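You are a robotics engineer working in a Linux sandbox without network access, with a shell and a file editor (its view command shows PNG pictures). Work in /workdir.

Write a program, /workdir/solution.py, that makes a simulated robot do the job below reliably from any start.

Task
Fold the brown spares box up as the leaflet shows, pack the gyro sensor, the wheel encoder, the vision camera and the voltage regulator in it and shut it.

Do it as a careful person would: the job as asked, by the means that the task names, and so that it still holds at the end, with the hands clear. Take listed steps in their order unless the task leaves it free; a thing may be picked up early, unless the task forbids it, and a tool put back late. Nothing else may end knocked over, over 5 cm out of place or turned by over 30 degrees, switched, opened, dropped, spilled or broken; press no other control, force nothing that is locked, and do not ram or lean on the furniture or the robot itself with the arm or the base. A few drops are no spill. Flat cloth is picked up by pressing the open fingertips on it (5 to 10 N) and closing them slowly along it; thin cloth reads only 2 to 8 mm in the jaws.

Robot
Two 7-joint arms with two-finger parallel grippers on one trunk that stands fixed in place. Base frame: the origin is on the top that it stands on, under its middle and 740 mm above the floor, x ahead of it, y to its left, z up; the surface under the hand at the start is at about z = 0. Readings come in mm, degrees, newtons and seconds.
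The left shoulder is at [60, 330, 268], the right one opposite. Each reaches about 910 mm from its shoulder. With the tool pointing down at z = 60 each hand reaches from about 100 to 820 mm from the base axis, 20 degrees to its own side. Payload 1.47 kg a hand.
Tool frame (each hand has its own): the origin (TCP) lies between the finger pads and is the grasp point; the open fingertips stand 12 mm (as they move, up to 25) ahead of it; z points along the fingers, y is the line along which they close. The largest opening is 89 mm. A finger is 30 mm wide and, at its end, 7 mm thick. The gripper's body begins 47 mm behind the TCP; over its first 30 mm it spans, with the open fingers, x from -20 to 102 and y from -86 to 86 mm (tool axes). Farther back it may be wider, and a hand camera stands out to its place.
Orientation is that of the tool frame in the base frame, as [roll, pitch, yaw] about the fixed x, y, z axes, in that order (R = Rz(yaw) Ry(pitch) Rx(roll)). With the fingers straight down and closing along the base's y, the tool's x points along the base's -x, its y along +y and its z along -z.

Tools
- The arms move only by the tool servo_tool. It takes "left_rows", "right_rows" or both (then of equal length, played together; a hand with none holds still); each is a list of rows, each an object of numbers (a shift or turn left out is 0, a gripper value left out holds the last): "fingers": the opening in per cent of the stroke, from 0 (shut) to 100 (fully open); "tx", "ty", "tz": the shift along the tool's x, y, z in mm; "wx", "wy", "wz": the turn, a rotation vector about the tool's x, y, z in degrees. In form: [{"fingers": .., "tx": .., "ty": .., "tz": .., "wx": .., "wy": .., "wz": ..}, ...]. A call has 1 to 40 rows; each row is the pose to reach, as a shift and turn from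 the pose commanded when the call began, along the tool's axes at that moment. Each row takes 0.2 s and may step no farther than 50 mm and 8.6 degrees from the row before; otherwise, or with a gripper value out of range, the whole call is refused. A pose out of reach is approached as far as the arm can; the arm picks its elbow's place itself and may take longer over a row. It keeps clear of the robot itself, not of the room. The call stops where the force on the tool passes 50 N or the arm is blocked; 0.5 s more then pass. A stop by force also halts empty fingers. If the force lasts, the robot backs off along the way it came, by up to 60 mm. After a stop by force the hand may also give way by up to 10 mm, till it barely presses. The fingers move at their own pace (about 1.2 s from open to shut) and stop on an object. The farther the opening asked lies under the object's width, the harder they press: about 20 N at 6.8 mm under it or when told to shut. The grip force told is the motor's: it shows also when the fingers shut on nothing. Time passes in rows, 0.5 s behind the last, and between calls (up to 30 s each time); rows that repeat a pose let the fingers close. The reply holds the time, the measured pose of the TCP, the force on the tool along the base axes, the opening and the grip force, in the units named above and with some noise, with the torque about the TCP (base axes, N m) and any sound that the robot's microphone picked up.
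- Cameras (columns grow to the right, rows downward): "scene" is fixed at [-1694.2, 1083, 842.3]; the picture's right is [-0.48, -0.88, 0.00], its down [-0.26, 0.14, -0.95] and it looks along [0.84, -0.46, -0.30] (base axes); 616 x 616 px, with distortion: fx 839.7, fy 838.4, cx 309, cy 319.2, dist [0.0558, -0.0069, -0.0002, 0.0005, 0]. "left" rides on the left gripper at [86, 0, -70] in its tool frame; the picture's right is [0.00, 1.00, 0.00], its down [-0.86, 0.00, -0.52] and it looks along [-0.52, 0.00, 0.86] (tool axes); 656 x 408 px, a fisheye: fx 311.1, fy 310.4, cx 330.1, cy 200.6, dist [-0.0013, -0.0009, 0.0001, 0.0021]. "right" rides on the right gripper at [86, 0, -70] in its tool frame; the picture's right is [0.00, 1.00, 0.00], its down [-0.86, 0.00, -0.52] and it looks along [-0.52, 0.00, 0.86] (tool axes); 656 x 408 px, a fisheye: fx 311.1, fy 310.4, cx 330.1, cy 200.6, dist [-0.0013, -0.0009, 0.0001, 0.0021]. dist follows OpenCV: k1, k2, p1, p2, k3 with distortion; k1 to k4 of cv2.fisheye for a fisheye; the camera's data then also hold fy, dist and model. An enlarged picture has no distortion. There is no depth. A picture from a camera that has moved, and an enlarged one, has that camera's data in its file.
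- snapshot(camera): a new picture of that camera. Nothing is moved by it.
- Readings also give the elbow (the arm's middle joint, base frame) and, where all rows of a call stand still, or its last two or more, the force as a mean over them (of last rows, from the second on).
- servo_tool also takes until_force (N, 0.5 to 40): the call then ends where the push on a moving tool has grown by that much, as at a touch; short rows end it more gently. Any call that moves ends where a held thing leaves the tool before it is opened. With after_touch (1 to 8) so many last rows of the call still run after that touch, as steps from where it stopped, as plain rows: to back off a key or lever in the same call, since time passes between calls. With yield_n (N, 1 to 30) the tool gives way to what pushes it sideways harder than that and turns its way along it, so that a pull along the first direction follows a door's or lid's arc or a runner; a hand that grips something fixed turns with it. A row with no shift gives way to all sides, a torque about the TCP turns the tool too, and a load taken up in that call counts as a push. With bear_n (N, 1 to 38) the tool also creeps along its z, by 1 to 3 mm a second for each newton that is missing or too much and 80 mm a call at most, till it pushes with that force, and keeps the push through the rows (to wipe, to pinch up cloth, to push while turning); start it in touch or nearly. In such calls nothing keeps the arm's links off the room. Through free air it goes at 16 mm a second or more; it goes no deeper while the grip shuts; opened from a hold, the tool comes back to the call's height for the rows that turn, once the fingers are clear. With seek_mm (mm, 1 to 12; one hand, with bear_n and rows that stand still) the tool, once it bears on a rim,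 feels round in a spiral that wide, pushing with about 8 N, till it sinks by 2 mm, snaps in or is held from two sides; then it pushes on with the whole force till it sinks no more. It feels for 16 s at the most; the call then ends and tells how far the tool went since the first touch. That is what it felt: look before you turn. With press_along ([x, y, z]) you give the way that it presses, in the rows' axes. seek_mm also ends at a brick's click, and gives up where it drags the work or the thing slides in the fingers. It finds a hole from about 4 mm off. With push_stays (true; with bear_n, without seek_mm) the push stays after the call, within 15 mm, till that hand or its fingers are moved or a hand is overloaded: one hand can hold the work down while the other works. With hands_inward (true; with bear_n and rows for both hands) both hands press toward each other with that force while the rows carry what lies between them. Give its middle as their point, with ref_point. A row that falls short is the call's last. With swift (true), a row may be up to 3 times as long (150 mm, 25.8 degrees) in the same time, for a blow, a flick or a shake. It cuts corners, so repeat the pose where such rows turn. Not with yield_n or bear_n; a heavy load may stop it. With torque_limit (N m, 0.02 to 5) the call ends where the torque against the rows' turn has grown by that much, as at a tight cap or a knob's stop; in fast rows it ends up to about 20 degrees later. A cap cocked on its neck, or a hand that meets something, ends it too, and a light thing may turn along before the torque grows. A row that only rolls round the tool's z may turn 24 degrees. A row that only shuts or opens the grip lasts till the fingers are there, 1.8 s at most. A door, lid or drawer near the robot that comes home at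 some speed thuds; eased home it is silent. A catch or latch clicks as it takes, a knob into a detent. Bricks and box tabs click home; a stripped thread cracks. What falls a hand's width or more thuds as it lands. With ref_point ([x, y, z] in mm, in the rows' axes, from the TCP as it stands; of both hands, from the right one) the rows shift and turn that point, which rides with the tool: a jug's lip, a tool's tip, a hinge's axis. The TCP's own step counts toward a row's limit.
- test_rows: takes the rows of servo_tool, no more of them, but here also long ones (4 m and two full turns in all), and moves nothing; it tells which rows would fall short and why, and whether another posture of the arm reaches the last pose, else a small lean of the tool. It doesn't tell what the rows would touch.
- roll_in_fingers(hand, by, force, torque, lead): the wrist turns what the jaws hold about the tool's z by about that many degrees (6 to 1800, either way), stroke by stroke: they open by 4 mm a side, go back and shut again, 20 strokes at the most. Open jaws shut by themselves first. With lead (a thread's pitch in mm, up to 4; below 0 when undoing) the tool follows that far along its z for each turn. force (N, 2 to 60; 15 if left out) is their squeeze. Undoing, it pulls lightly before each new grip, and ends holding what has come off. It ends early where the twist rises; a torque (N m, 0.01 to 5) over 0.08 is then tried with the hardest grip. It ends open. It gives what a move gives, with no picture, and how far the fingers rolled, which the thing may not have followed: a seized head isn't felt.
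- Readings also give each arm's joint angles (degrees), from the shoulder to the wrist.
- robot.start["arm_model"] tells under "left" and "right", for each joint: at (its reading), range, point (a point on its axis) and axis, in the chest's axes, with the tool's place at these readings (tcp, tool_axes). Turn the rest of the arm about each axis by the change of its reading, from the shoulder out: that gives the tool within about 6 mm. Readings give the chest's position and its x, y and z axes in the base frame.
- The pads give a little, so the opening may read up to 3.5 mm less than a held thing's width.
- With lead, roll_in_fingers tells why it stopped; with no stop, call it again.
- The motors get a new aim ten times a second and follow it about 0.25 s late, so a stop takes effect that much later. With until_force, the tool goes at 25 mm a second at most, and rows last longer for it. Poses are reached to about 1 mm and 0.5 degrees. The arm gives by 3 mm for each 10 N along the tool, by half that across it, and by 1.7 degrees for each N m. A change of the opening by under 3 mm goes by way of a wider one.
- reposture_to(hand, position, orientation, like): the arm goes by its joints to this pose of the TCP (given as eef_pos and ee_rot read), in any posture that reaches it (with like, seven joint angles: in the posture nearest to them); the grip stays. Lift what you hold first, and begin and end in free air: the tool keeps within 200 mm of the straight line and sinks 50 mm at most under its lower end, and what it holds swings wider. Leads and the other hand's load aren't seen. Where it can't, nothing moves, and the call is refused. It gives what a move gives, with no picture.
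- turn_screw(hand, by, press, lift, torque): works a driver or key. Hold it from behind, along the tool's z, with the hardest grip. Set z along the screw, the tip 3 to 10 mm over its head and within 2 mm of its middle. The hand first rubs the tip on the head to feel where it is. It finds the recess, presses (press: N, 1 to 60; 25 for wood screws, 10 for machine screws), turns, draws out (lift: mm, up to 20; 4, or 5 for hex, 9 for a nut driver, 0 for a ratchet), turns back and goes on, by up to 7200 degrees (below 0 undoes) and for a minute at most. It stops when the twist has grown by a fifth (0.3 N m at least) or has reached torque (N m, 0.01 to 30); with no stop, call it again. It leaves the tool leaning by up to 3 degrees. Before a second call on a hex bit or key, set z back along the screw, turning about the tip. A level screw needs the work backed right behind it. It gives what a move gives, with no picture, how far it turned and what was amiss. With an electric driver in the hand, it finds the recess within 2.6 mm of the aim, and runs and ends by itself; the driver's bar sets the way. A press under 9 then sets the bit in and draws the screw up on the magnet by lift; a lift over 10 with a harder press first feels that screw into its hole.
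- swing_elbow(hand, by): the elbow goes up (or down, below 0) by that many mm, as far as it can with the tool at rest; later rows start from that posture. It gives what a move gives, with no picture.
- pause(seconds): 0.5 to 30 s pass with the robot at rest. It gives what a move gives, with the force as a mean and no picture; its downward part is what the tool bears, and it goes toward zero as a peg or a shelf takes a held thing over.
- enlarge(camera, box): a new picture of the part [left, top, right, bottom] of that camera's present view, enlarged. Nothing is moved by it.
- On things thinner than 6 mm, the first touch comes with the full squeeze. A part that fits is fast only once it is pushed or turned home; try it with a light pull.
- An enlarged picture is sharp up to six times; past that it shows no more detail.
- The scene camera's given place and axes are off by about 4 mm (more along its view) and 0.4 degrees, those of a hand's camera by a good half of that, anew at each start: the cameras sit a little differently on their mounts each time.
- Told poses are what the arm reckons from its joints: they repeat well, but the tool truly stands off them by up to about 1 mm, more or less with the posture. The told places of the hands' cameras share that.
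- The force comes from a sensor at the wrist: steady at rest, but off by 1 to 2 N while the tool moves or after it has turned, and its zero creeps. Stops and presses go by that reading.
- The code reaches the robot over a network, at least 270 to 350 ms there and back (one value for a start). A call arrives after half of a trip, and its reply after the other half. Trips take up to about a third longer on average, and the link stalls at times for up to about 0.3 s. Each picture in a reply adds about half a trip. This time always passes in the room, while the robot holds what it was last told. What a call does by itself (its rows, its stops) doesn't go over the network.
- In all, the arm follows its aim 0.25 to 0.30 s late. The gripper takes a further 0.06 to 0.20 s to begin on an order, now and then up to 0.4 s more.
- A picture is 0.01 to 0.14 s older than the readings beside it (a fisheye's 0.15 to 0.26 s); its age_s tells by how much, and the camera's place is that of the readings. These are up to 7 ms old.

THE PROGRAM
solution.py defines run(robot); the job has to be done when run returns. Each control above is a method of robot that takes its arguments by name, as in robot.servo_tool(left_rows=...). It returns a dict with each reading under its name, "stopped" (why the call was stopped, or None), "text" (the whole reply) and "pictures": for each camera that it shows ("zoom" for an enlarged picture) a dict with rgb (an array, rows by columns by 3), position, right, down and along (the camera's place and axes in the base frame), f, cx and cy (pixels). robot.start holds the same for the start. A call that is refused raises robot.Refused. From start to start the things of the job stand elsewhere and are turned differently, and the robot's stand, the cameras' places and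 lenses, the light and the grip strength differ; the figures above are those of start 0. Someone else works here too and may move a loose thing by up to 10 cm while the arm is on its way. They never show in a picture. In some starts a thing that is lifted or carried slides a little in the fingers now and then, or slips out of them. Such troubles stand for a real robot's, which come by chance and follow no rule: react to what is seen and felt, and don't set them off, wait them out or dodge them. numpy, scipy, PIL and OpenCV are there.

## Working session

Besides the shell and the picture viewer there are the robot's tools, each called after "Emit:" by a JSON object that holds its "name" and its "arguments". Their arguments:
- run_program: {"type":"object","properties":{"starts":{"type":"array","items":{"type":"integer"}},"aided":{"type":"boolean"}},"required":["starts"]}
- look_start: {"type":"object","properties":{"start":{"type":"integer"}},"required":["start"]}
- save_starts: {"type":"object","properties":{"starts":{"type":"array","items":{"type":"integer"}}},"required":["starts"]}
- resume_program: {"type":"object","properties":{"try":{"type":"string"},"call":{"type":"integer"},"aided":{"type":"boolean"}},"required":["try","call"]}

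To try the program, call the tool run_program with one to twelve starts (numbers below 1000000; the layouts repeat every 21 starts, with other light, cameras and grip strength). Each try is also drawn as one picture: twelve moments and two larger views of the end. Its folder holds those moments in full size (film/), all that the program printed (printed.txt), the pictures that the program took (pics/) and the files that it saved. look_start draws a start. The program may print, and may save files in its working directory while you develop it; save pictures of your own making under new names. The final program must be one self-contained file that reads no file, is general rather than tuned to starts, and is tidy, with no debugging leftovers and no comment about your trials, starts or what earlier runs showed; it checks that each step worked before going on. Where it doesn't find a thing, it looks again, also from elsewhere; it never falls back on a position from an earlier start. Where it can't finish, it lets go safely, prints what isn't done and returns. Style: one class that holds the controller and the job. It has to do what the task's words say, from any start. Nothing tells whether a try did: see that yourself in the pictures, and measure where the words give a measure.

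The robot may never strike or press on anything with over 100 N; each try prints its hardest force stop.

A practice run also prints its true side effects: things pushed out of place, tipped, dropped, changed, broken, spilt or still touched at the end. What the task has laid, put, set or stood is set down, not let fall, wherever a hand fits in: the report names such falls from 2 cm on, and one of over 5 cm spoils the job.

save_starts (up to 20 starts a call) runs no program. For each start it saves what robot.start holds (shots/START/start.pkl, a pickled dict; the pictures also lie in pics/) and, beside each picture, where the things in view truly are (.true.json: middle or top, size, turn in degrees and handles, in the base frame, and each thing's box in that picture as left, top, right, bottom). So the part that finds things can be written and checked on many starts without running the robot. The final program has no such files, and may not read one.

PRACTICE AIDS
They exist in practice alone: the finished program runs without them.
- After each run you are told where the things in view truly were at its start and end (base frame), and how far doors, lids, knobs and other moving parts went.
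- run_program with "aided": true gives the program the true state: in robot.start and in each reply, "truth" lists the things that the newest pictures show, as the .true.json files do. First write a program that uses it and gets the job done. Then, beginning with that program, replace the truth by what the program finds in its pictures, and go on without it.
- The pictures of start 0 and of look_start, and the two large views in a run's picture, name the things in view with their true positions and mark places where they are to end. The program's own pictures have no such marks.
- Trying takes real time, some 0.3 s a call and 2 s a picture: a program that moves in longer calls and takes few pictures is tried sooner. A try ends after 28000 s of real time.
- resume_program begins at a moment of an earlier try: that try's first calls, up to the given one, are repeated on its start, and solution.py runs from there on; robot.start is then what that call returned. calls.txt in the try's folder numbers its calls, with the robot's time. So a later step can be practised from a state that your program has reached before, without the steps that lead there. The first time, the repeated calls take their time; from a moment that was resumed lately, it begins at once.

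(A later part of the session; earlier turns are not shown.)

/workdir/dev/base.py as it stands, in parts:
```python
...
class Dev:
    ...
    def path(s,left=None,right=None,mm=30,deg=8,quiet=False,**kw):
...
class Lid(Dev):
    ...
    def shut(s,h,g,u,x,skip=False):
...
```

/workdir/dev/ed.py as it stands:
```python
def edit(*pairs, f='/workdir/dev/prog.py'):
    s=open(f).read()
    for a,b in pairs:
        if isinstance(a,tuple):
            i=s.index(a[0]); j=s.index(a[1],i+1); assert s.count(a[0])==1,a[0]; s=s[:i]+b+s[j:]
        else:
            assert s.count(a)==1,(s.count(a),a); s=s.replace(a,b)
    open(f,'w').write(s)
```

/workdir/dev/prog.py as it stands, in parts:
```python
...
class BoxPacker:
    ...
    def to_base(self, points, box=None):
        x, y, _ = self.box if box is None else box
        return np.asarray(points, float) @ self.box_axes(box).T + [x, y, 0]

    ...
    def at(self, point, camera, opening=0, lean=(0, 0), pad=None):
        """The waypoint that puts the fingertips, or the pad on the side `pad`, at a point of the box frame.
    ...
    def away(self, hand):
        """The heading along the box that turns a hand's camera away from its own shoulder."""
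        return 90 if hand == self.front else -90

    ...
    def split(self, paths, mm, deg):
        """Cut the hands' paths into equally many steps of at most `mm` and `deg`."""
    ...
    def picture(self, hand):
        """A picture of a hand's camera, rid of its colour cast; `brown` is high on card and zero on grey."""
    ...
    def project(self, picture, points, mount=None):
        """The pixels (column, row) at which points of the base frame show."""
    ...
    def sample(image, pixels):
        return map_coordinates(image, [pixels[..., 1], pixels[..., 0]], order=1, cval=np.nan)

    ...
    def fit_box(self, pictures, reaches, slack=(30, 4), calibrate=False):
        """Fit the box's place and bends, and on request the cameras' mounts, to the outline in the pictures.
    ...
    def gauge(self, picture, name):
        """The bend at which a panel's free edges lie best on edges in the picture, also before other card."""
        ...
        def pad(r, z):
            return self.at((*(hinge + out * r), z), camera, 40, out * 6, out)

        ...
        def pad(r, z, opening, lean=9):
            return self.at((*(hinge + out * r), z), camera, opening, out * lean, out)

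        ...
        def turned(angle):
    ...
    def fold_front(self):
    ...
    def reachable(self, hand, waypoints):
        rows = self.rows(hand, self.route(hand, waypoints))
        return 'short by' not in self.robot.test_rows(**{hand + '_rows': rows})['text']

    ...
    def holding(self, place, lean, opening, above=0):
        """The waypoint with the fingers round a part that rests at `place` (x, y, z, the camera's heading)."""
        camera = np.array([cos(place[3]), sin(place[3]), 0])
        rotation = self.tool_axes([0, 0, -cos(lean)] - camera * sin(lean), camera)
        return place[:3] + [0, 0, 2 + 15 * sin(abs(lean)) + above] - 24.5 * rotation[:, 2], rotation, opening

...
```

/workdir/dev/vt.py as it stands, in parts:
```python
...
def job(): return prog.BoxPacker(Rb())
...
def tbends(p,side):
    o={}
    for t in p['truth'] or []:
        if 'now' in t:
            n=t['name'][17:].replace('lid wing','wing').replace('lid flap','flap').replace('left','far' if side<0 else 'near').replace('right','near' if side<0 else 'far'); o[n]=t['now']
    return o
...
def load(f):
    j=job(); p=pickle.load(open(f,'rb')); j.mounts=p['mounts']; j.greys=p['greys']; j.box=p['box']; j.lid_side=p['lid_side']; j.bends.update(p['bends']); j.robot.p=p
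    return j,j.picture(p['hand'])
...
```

View /tmp/a.png

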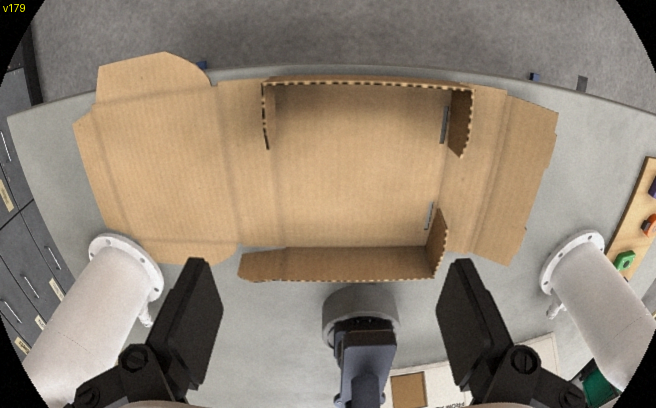

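```bash
cd /workdir; cat dev/aid.py; cat dev/vt.py; ls dev; ls runs | tail -30; df -h . | tail -1
```

```text
# ======================= development harness =======================
import inspect, pickle, traceback
from PIL import Image
np.set_printoptions(precision=1, suppress=True, linewidth=200)
class Spy:
    def __init__(s, r): s.r = r; s.start = r.start; s.Refused = r.Refused; s.n = CALL0; s.job = None
    def __getattr__(s, name):
        def f(**kw):
            rep = getattr(s.r, name)(**kw); s.n += 1; j = s.job
            ln = '/'.join('%s:%d' % (f.function, f.lineno) for f in inspect.stack(0)[1:] if f.function not in ('move', 'move_both', 'travel', '<lambda>', 'work', 'run', 'g', 'attempt') and f.filename == __file__)
            x = [l for l in rep['text'].split('\n') if not l.startswith(('left_', 'right_', 'chest', 'time', 'stopped', 'left joints', 'right joints'))]
            o = '%d t%.0f %s %s' % (s.n, rep.get('time', 0), name if name != 'servo_tool' else '', ln)
            if name != 'test_rows':
              for h in ('left', 'right'):
                if h + '_rows' in kw or kw.get('hand') == h:
                    R = Rotation.from_euler('xyz', rep[h + '_ee_rot'], degrees=True).as_matrix()
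                    o += ' %s %s F%s w%.1f g%.0f q%s' % (h[0], j.to_box(rep[h + '_eef_pos'] + 25 * R[:, 2]), np.array(rep[h + '_wrist_force']) @ j.box_axes(), rep[h + '_gripper_width'], rep[h + '_grip_force'], ','.join('%d' % v for v in rep[h + '_joint angles']))
            if name == 'snapshot':
                p = dict(rep['pictures'][kw['camera']]); h = kw['camera']; j.last = rep
                p.update(truth=rep.get('truth'), box=np.array(j.box), lid_side=j.lid_side, step=j.stepname, where=ln, hand=h, mounts=dict(j.mounts), greys=dict(j.greys), bends=dict(getattr(j, 'bends', {})), reply={k: v for k, v in rep.items() if k.startswith(('left_', 'right_'))})
                pickle.dump(p, open('v%03d.pkl' % s.n, 'wb')); Image.fromarray(p['rgb']).save('v%03d.png' % s.n); o += ' ' + h + j.brief(rep); x = []
            open('log.txt', 'a').write(o + (' STOP ' + rep['stopped'][:90] if rep.get('stopped') else '') + (' ' + str(x)[:250] if x else '') + '\n')
            return rep
        return f
class Aided(BoxPacker):
    stepname = ''; seen = {}; pseen = {}; shown = {}; boxtext = ''
    def brief(s, r):
        o = ''
        for t in r.get('truth') or []:
            n = t['name']
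            if n == 'brown spares box': s.boxtext = ' box %s y%d t%d' % (np.array(t['centre']), t['yaw'], t['tilt']); o = s.boxtext + o
            elif n in s.PARTS:
                c = np.array([*t['centre'], t['yaw'], t['tilt']])
                if np.abs(c - s.pseen.setdefault(n, c)).max() > 2.5: o += ' %s%s' % (n.split()[0], c); s.pseen[n] = c
            elif 'now' in t:
                k = ''.join(w[0] for w in n[17:].split()).upper()
                if abs(t['now'] - s.seen.get(k, 0)) > 1.2: o += ' %s=%.0f' % (k, t['now']); s.seen[k] = t['now']
        return o
    def true_box(s, r):
        for t in r.get('truth') or []:
            if t['name'] == 'brown spares box':
                s.lid_side = 1 if abs(t['yaw']) < 90 else -1
                if s.lid_side > 0: s.front, s.back = 'right', 'left'
                return np.array([*t['centre'][:2], (t['yaw'] + 90) % 180 - 90])
    last = None; met = 0; worst = 0
    def say(s, o): open('log.txt', 'a').write('%d    %s\n' % (s.robot.n, o))
    def fit_box(s, *a, **k):
        s.met = super().fit_box(*a, **k); side = s.lid_side, s.front, s.back; b = s.true_box(s.last); s.lid_side, s.front, s.back = side
        if b is not None:
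            T = {t['name'][17:].replace('lid wing', 'wing').replace('lid flap', 'flap').replace('left', 'far' if s.lid_side < 0 else 'near').replace('right', 'near' if s.lid_side < 0 else 'far'): t['now'] for t in s.last['truth'] if 'now' in t}
            s.say('FIT met %.2f err %s %s' % (s.met, s.box - b, ' '.join('%s %.0f/%.0f' % (n, s.bends[n], v) for n, v in T.items() if n in s.bends and abs(s.bends[n] - v) > 4))); s.worst = max(s.worst, np.abs(s.box - b).max())
            if TRUTH: s.box = b
        else: s.say('FIT met %.2f %s' % (s.met, s.box))
        return 1 if TRUTH else s.met
    def spot_part(s, p, n):
        m, pl = super().spot_part(p, n)
        T = {t['name']: np.array([*t['centre'][:2], t['foot_top_z'][0], t['yaw']]) for t in s.last.get('truth') or [] if t['name'] in s.PARTS}
        if m < 22: s.say('PART %s m%.1f %s' % (n[:4], m, pl - T.get(n, 0)))
        return m, pl
    def gauge(s, p, n):
        a = super().gauge(p, n); s.say('GAUGE %s %d' % (n, a)); return a
    def attempt(s, *a):
        t = super().attempt(*a)
        if t: s.say('TROUBLE %s' % t)
        return t
    def steps(s):
        def wrap(i, name, f):
            def g():
                s.stepname = name
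                try: f()
                except Exception as e:
                    print('  !! call %d %s: %s %s' % (s.robot.n, name, str(e)[:150], [fr.lineno for fr in traceback.extract_tb(e.__traceback__)]))
                    if not RETRY or not isinstance(e, (RuntimeError, s.robot.Refused)):
                        for c in ('scene', 'left', 'right'): s.robot.snapshot(camera=c)
                        print(s.robot.n, s.boxtext, s.seen); raise SystemExit
                    raise
                s.robot.snapshot(camera='scene')
                open('steps.txt', 'a').write('%d %s: call %d t%.0f e%.1f%s %s\n' % (i, name[-18:], s.robot.n, s.reply['time'], s.worst, s.boxtext, ' '.join('%s=%.0f' % kv for kv in s.seen.items() if abs(s.shown.get(kv[0], 0) - kv[1]) > 1.5))); s.shown.update(s.seen); s.worst = 0
                if i == LAST: raise SystemExit
            return g
        return [(st[0], wrap(i, *st[:2]), *st[2:]) for i, st in enumerate(super().steps()) if i >= FIRST]
def run(robot):
    spy = Spy(robot); j = spy.job = Aided(spy)
    if FIRST:
        for c in ('scene', 'left', 'right'):
            b = j.true_box(spy.snapshot(camera=c))
            if b is not None: j.box = b; break
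        exec(PRE)
    try: j.work()
    except SystemExit: pass
# offline vision tools
import sys,glob,pickle,time,re,numpy as np,cv2
from PIL import Image
import prog
np.set_printoptions(precision=1,suppress=True,linewidth=200)
class Rb:
    def __init__(s): s.start={h+k:v for h in('left','right') for k,v in(('_ee_rot',[180,0,0]),('_eef_pos',[0,0,0]))}
    def snapshot(s,camera): return {'pictures':{camera:s.p}}
def job(): return prog.BoxPacker(Rb())
def pic(j,f):
    p=pickle.load(open(f,'rb')); j.robot.p=p; return j.picture(p['hand']) if p['hand']!='scene' else p
def tbox(p):
    for t in p['truth'] or []:
        if t['name']=='brown spares box': return np.array([*t['centre'][:2],(t['yaw']+90)%180-90]),(1 if abs(t['yaw'])<90 else -1)
    return None,None
def tbends(p,side):
    o={}
    for t in p['truth'] or []:
        if 'now' in t:
            n=t['name'][17:].replace('lid wing','wing').replace('lid flap','flap').replace('left','far' if side<0 else 'near').replace('right','near' if side<0 else 'far'); o[n]=t['now']
    return o
def draw(j,p,s=2,reach=3):
    im=cv2.resize(np.clip(p['rgb'],0,255).astype(np.uint8),None,fx=s,fy=s,interpolation=cv2.INTER_CUBIC)
    panel,flat,out=j.silhouette(p); P=np.einsum('nij,nj->ni',j.fold_model(j.bends.values())[panel],flat)
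    for q in j.project(p,j.to_base(P)): cv2.circle(im,tuple(int(round(v)) for v in (q+.5)*s-.5),1,(255,0,0),-1)
    for q in j.find_edges(p,reach)[0][2]: cv2.circle(im,tuple(int(round(v)) for v in (q+.5)*s-.5),1,(0,255,0),-1)
    return im
def load(f):
    j=job(); p=pickle.load(open(f,'rb')); j.mounts=p['mounts']; j.greys=p['greys']; j.box=p['box']; j.lid_side=p['lid_side']; j.bends.update(p['bends']); j.robot.p=p
    return j,j.picture(p['hand'])
def shots(runs,pat):
    for r in runs:
        for x in open('../runs/%s/log.txt'%r):
            if ' snapshot ' in x and ' scene' not in x and re.search(pat,x): yield r,int(x.split()[0]),'../runs/%s/v%03d.pkl'%(r,int(x.split()[0]))
aid.py
base.py
base_v3.py
build.sh
cam.py
ed.py
exp.sh
fitc.py
fits.sh
guard.py
guardE.pkl
kin.py
lg.sh
mk.sh
mock.py
mont.py
prog.py
prog_071.py
prog_073.py
prog_082.py
pt.py
srch.py
vt.py
077_start136
077_start137
077_start138
077_start139
077_start140
077_start141
077_start142
077_start144
078_start143
078_start145
078_start146
078_start148
078_start151
078_start153
078_start155
078_start156
078_start158
079_start140
080_start0
081_start0
082_start153
082_start161
082_start169
082_start170
082_start171
082_start174
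082_start176
082_start179
083_start170
084_start170
/dev/vda        252G  8.7G   73G  11% /
```

```bash
cd /workdir/dev; python3 - <<'E'
from ed import edit
edit(('''        """The bend at which a panel's free edges lie best on edges in the picture, also before other card."""''',
'''        """The bend at which a panel's free edges lie best on edges in the picture, also before other card.

        Where two bends fit about as well, the one near the fitted outline wins.
        """'''),
('''            return np.log(np.nan_to_num(self.sample(contrast, self.project(picture, self.to_base(points)))) + 0.01).sum()
''','''            strength = np.nan_to_num(self.sample(contrast, self.project(picture, self.to_base(points))))
            return np.log(strength + 0.01).mean() + 0.2 * (abs(angle - self.bends[name]) < 30)
'''))
E
python3 - <<'E'
import sys; sys.path.insert(0,'/workdir/dev')
from vt import *
import os
runs=sorted(d for d in os.listdir('../runs') if d[:3] in('077','078','082'))
from collections import defaultdict
res=defaultdict(list)
for r in runs:
    L=open('../runs/%s/log.txt'%r).read().split('\n')
    for i,x in enumerate(L):
        if 'GAUGE' in x:
            n=int(x.split()[0]); name=' '.join(x.split()[2:-1]); old=int(x.split()[-1])
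            f='../runs/%s/v%03d.pkl'%(r,n)
            j,p=load(f); raw=pickle.load(open(f,'rb'))
            j.loose={k for k,v in j.bends.items() if v} if 'ear' in name else set(j.SHUT)
            j.fit_box([p],(12,6,3,2),(8,8))
            a=j.gauge(p,name); t=tbends(raw,j.lid_side).get(name,np.nan)
            res[name].append('%s:%d/%d/%.0f'%(r[9:],old,a,t))
for k,v in res.items(): print(k,' '.join(v))
E
```

```text
far front ear 136:89/89/88 137:91/91/89 138:88/88/88 139:91/91/90 140:89/89/88 141:90/90/89 142:88/88/88 144:90/90/88 143:90/90/89 145:90/90/88 146:89/89/88 148:90/90/88 151:90/90/88 153:92/92/91 155:90/90/88 156:89/89/88 158:92/92/89 153:89/89/88 161:90/90/88 169:90/90/88 170:90/90/89 171:88/88/87 174:89/89/88 176:89/89/88 179:89/89/88
near front ear 136:90/90/90 137:92/92/92 138:88/88/90 139:91/91/92 140:89/89/88 141:91/91/92 142:88/88/88 144:94/94/93 143:90/90/89 145:92/92/92 146:92/92/93 148:93/93/92 151:90/90/88 153:91/91/91 155:88/88/87 156:91/91/92 158:94/94/92 153:89/89/89 161:90/90/88 169:89/89/88 170:89/89/89 171:89/89/89 174:89/89/88 176:89/89/88 179:89/89/88
far back ear 136:93/93/90 137:90/90/88 138:91/91/88 139:92/92/90 140:93/93/90 141:94/94/92 142:91/91/89 144:93/94/91 143:92/92/89 145:91/91/90 146:92/92/89 148:92/92/90 151:94/94/92 153:93/93/90 155:92/93/90 156:91/92/88 158:92/92/90 153:-13/89/89 153:89/85/87 161:88/88/90 169:92/92/89 170:93/93/89 171:91/91/89 174:92/92/88 176:91/91/89 179:91/91/89
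near back ear 136:89/89/91 137:92/92/91 138:92/92/90 139:89/89/90 140:90/90/90 141:91/91/92 142:89/89/90 144:91/91/91 143:88/88/90 145:91/91/92 146:89/89/90 148:92/92/89 151:92/89/90 153:91/91/91 155:91/91/92 156:88/88/89 158:89/89/91 153:89/89/89 161:90/90/91 169:89/89/90 170:90/90/90 171:91/91/90 174:89/89/90 176:92/89/90 179:89/89/90
lid 136:91/91/92 138:90/90/92 139:91/91/92 140:91/91/92 141:91/91/93 142:92/92/93 144:91/91/92 143:91/91/92 145:91/91/92 146:91/91/92 148:91/91/93 151:91/91/93 155:91/91/92 156:91/91/92 158:91/91/92 153:91/91/92 161:91/91/92 169:91/91/93 170:91/91/92 171:91/91/92 174:91/91/92 176:91/91/93 179:91/91/92
```

```bash
cd /workdir/dev; awk 'length>120{print FILENAME":"FNR": "length}' prog.py; python3 - <<'E'
from ed import edit
edit(
('''    LOCKED = {'front wall': 89.3, 'wall top': 84, 'inner wall': 96}
    SHUT = {'back wall': 87.5, 'lid': 91, 'flap': 87}
    CARRY = 57
    WORDS = {1: 'far', -1: 'near'}
    CARD_TINT = 0.27

    # Length, width and height of the parts, and where each goes in the box (u, v).
''','''    WORDS = {1: 'far', -1: 'near'}
    # Bends of the creases once the front wall is locked and once the lid is shut.
    LOCKED = {'front wall': 89.3, 'wall top': 88, 'inner wall': 91}
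    SHUT = {'back wall': 87.5, 'lid': 91, 'flap': 87}
    # Card is redder than blue by at least this share of its brightness.
    CARD_TINT = 0.27

    # Length, width and height of the parts.
'''),
('''    SIDE, WALL, STRIP, LID, HALF_CARD = 46.5, 47.0, 99.2, 153.0, 1.5

''','''    SIDE, WALL, STRIP, LID, HALF_CARD = 46.5, 47.0, 99.2, 153.0, 1.5
'''),
('''    SLOTS = [(39, 33), (-39, 33), (39, -29), (-39, -29)]
''','''    # Where they go in the box (u, v), and how high they are carried.
    SLOTS = [(39, 33), (-39, 33), (39, -29), (-39, -29)]
    CARRY = 57
'''),
('''        for side, word in ((1, 'far '), (-1, 'near ')):
''','''        for side, word in cls.WORDS.items():
'''),
('''    @staticmethod
    def cut_blank():''','''    @classmethod
    def cut_blank(cls):'''),
('''                    ('front ear', word + 'side', (0, -78.4),
''','''                    ('front ear', word + ' side', (0, -78.4),
'''),
('''                    ('back ear', word + 'side', (0, 78.4), [(95, 78.4), (136, 78.4), (136, 112), (126, 132), (95, 132)]),
''','''                    ('back ear', word + ' side', (0, 78.4),
                     [(95, 78.4), (136, 78.4), (136, 112), (126, 132), (95, 132)]),
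'''),
('''                panels[word + name] = parent,''','''                panels[f'{word} {name}'] = parent,'''),
('''        rays, eye = mount.apply(np.c_[offset / radius * np.sin(angle), np.cos(angle)]) @ picture['axes'], self.eye(picture)
''','''        rays = mount.apply(np.c_[offset / radius * np.sin(angle), np.cos(angle)]) @ picture['axes']
        eye = self.eye(picture)
'''),
('''        if name == 'wheel encoder':
''','''        if name == 'wheel encoder':
            # Only its round body is coloured; the dark plug beside it tells how it is turned.
'''),
('''        glare = smooth[..., 0]''','''        # Where red is overexposed, the hue drifts upward by an unknown amount.
        glare = smooth[..., 0]'''),
('''        hovers = {hand: pad(length + 6, 70, opening + 10, 6), holder: self.at((*spot, 70), self.away(holder), 0, -out * 11)}
''','''        hovers = {hand: pad(length + 6, 70, opening + 10, 6),
                  holder: self.at((*spot, 70), self.away(holder), 0, -out * 11)}
'''),
('''            if self.reachable(hand, way[::-1] + [down] + way + [self.holding(slot, lean, span, z) for z in (self.CARRY - 3, 0)]):
''','''            into_box = [self.holding(slot, lean, span, above) for above in (self.CARRY - 3, 0)]
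            if self.reachable(hand, way[::-1] + [down] + way + into_box):
'''),
('''        set_down = False
''','''        placed = False
'''),
('''if inside and (set_down or attempt > 3)''','''if inside and (placed or attempt > 3)'''),
('''            set_down = self.carry_part''','''            placed = self.carry_part'''),
('''    def fold_front(self):
''','''    def fold_front(self):
        """Roll the front wall over the ears till its two tabs click home, which squares the sides and ears too."""
'''),
)
E
awk 'length>120{print FILENAME":"FNR": "length}' prog.py; python3 -m pyflakes prog.py 2>&1 | head; python3 -c "
import vt; j=vt.job(); print(list(j.panels))"
```

```text
prog.py:306: 121
prog.py:530: 123
prog.py:702: 124
prog.py:1046: 129
python3.13: No module named pyflakes
['base', 'front wall', 'wall top', 'inner wall', 'back wall', 'lid', 'flap', 'far side', 'far front ear', 'far back ear', 'far tab', 'far wing', 'near side', 'near front ear', 'near back ear', 'near tab', 'near wing']
```

```bash
cd /workdir; cp dev/prog.py solution.py
```

```text
(no output)
```

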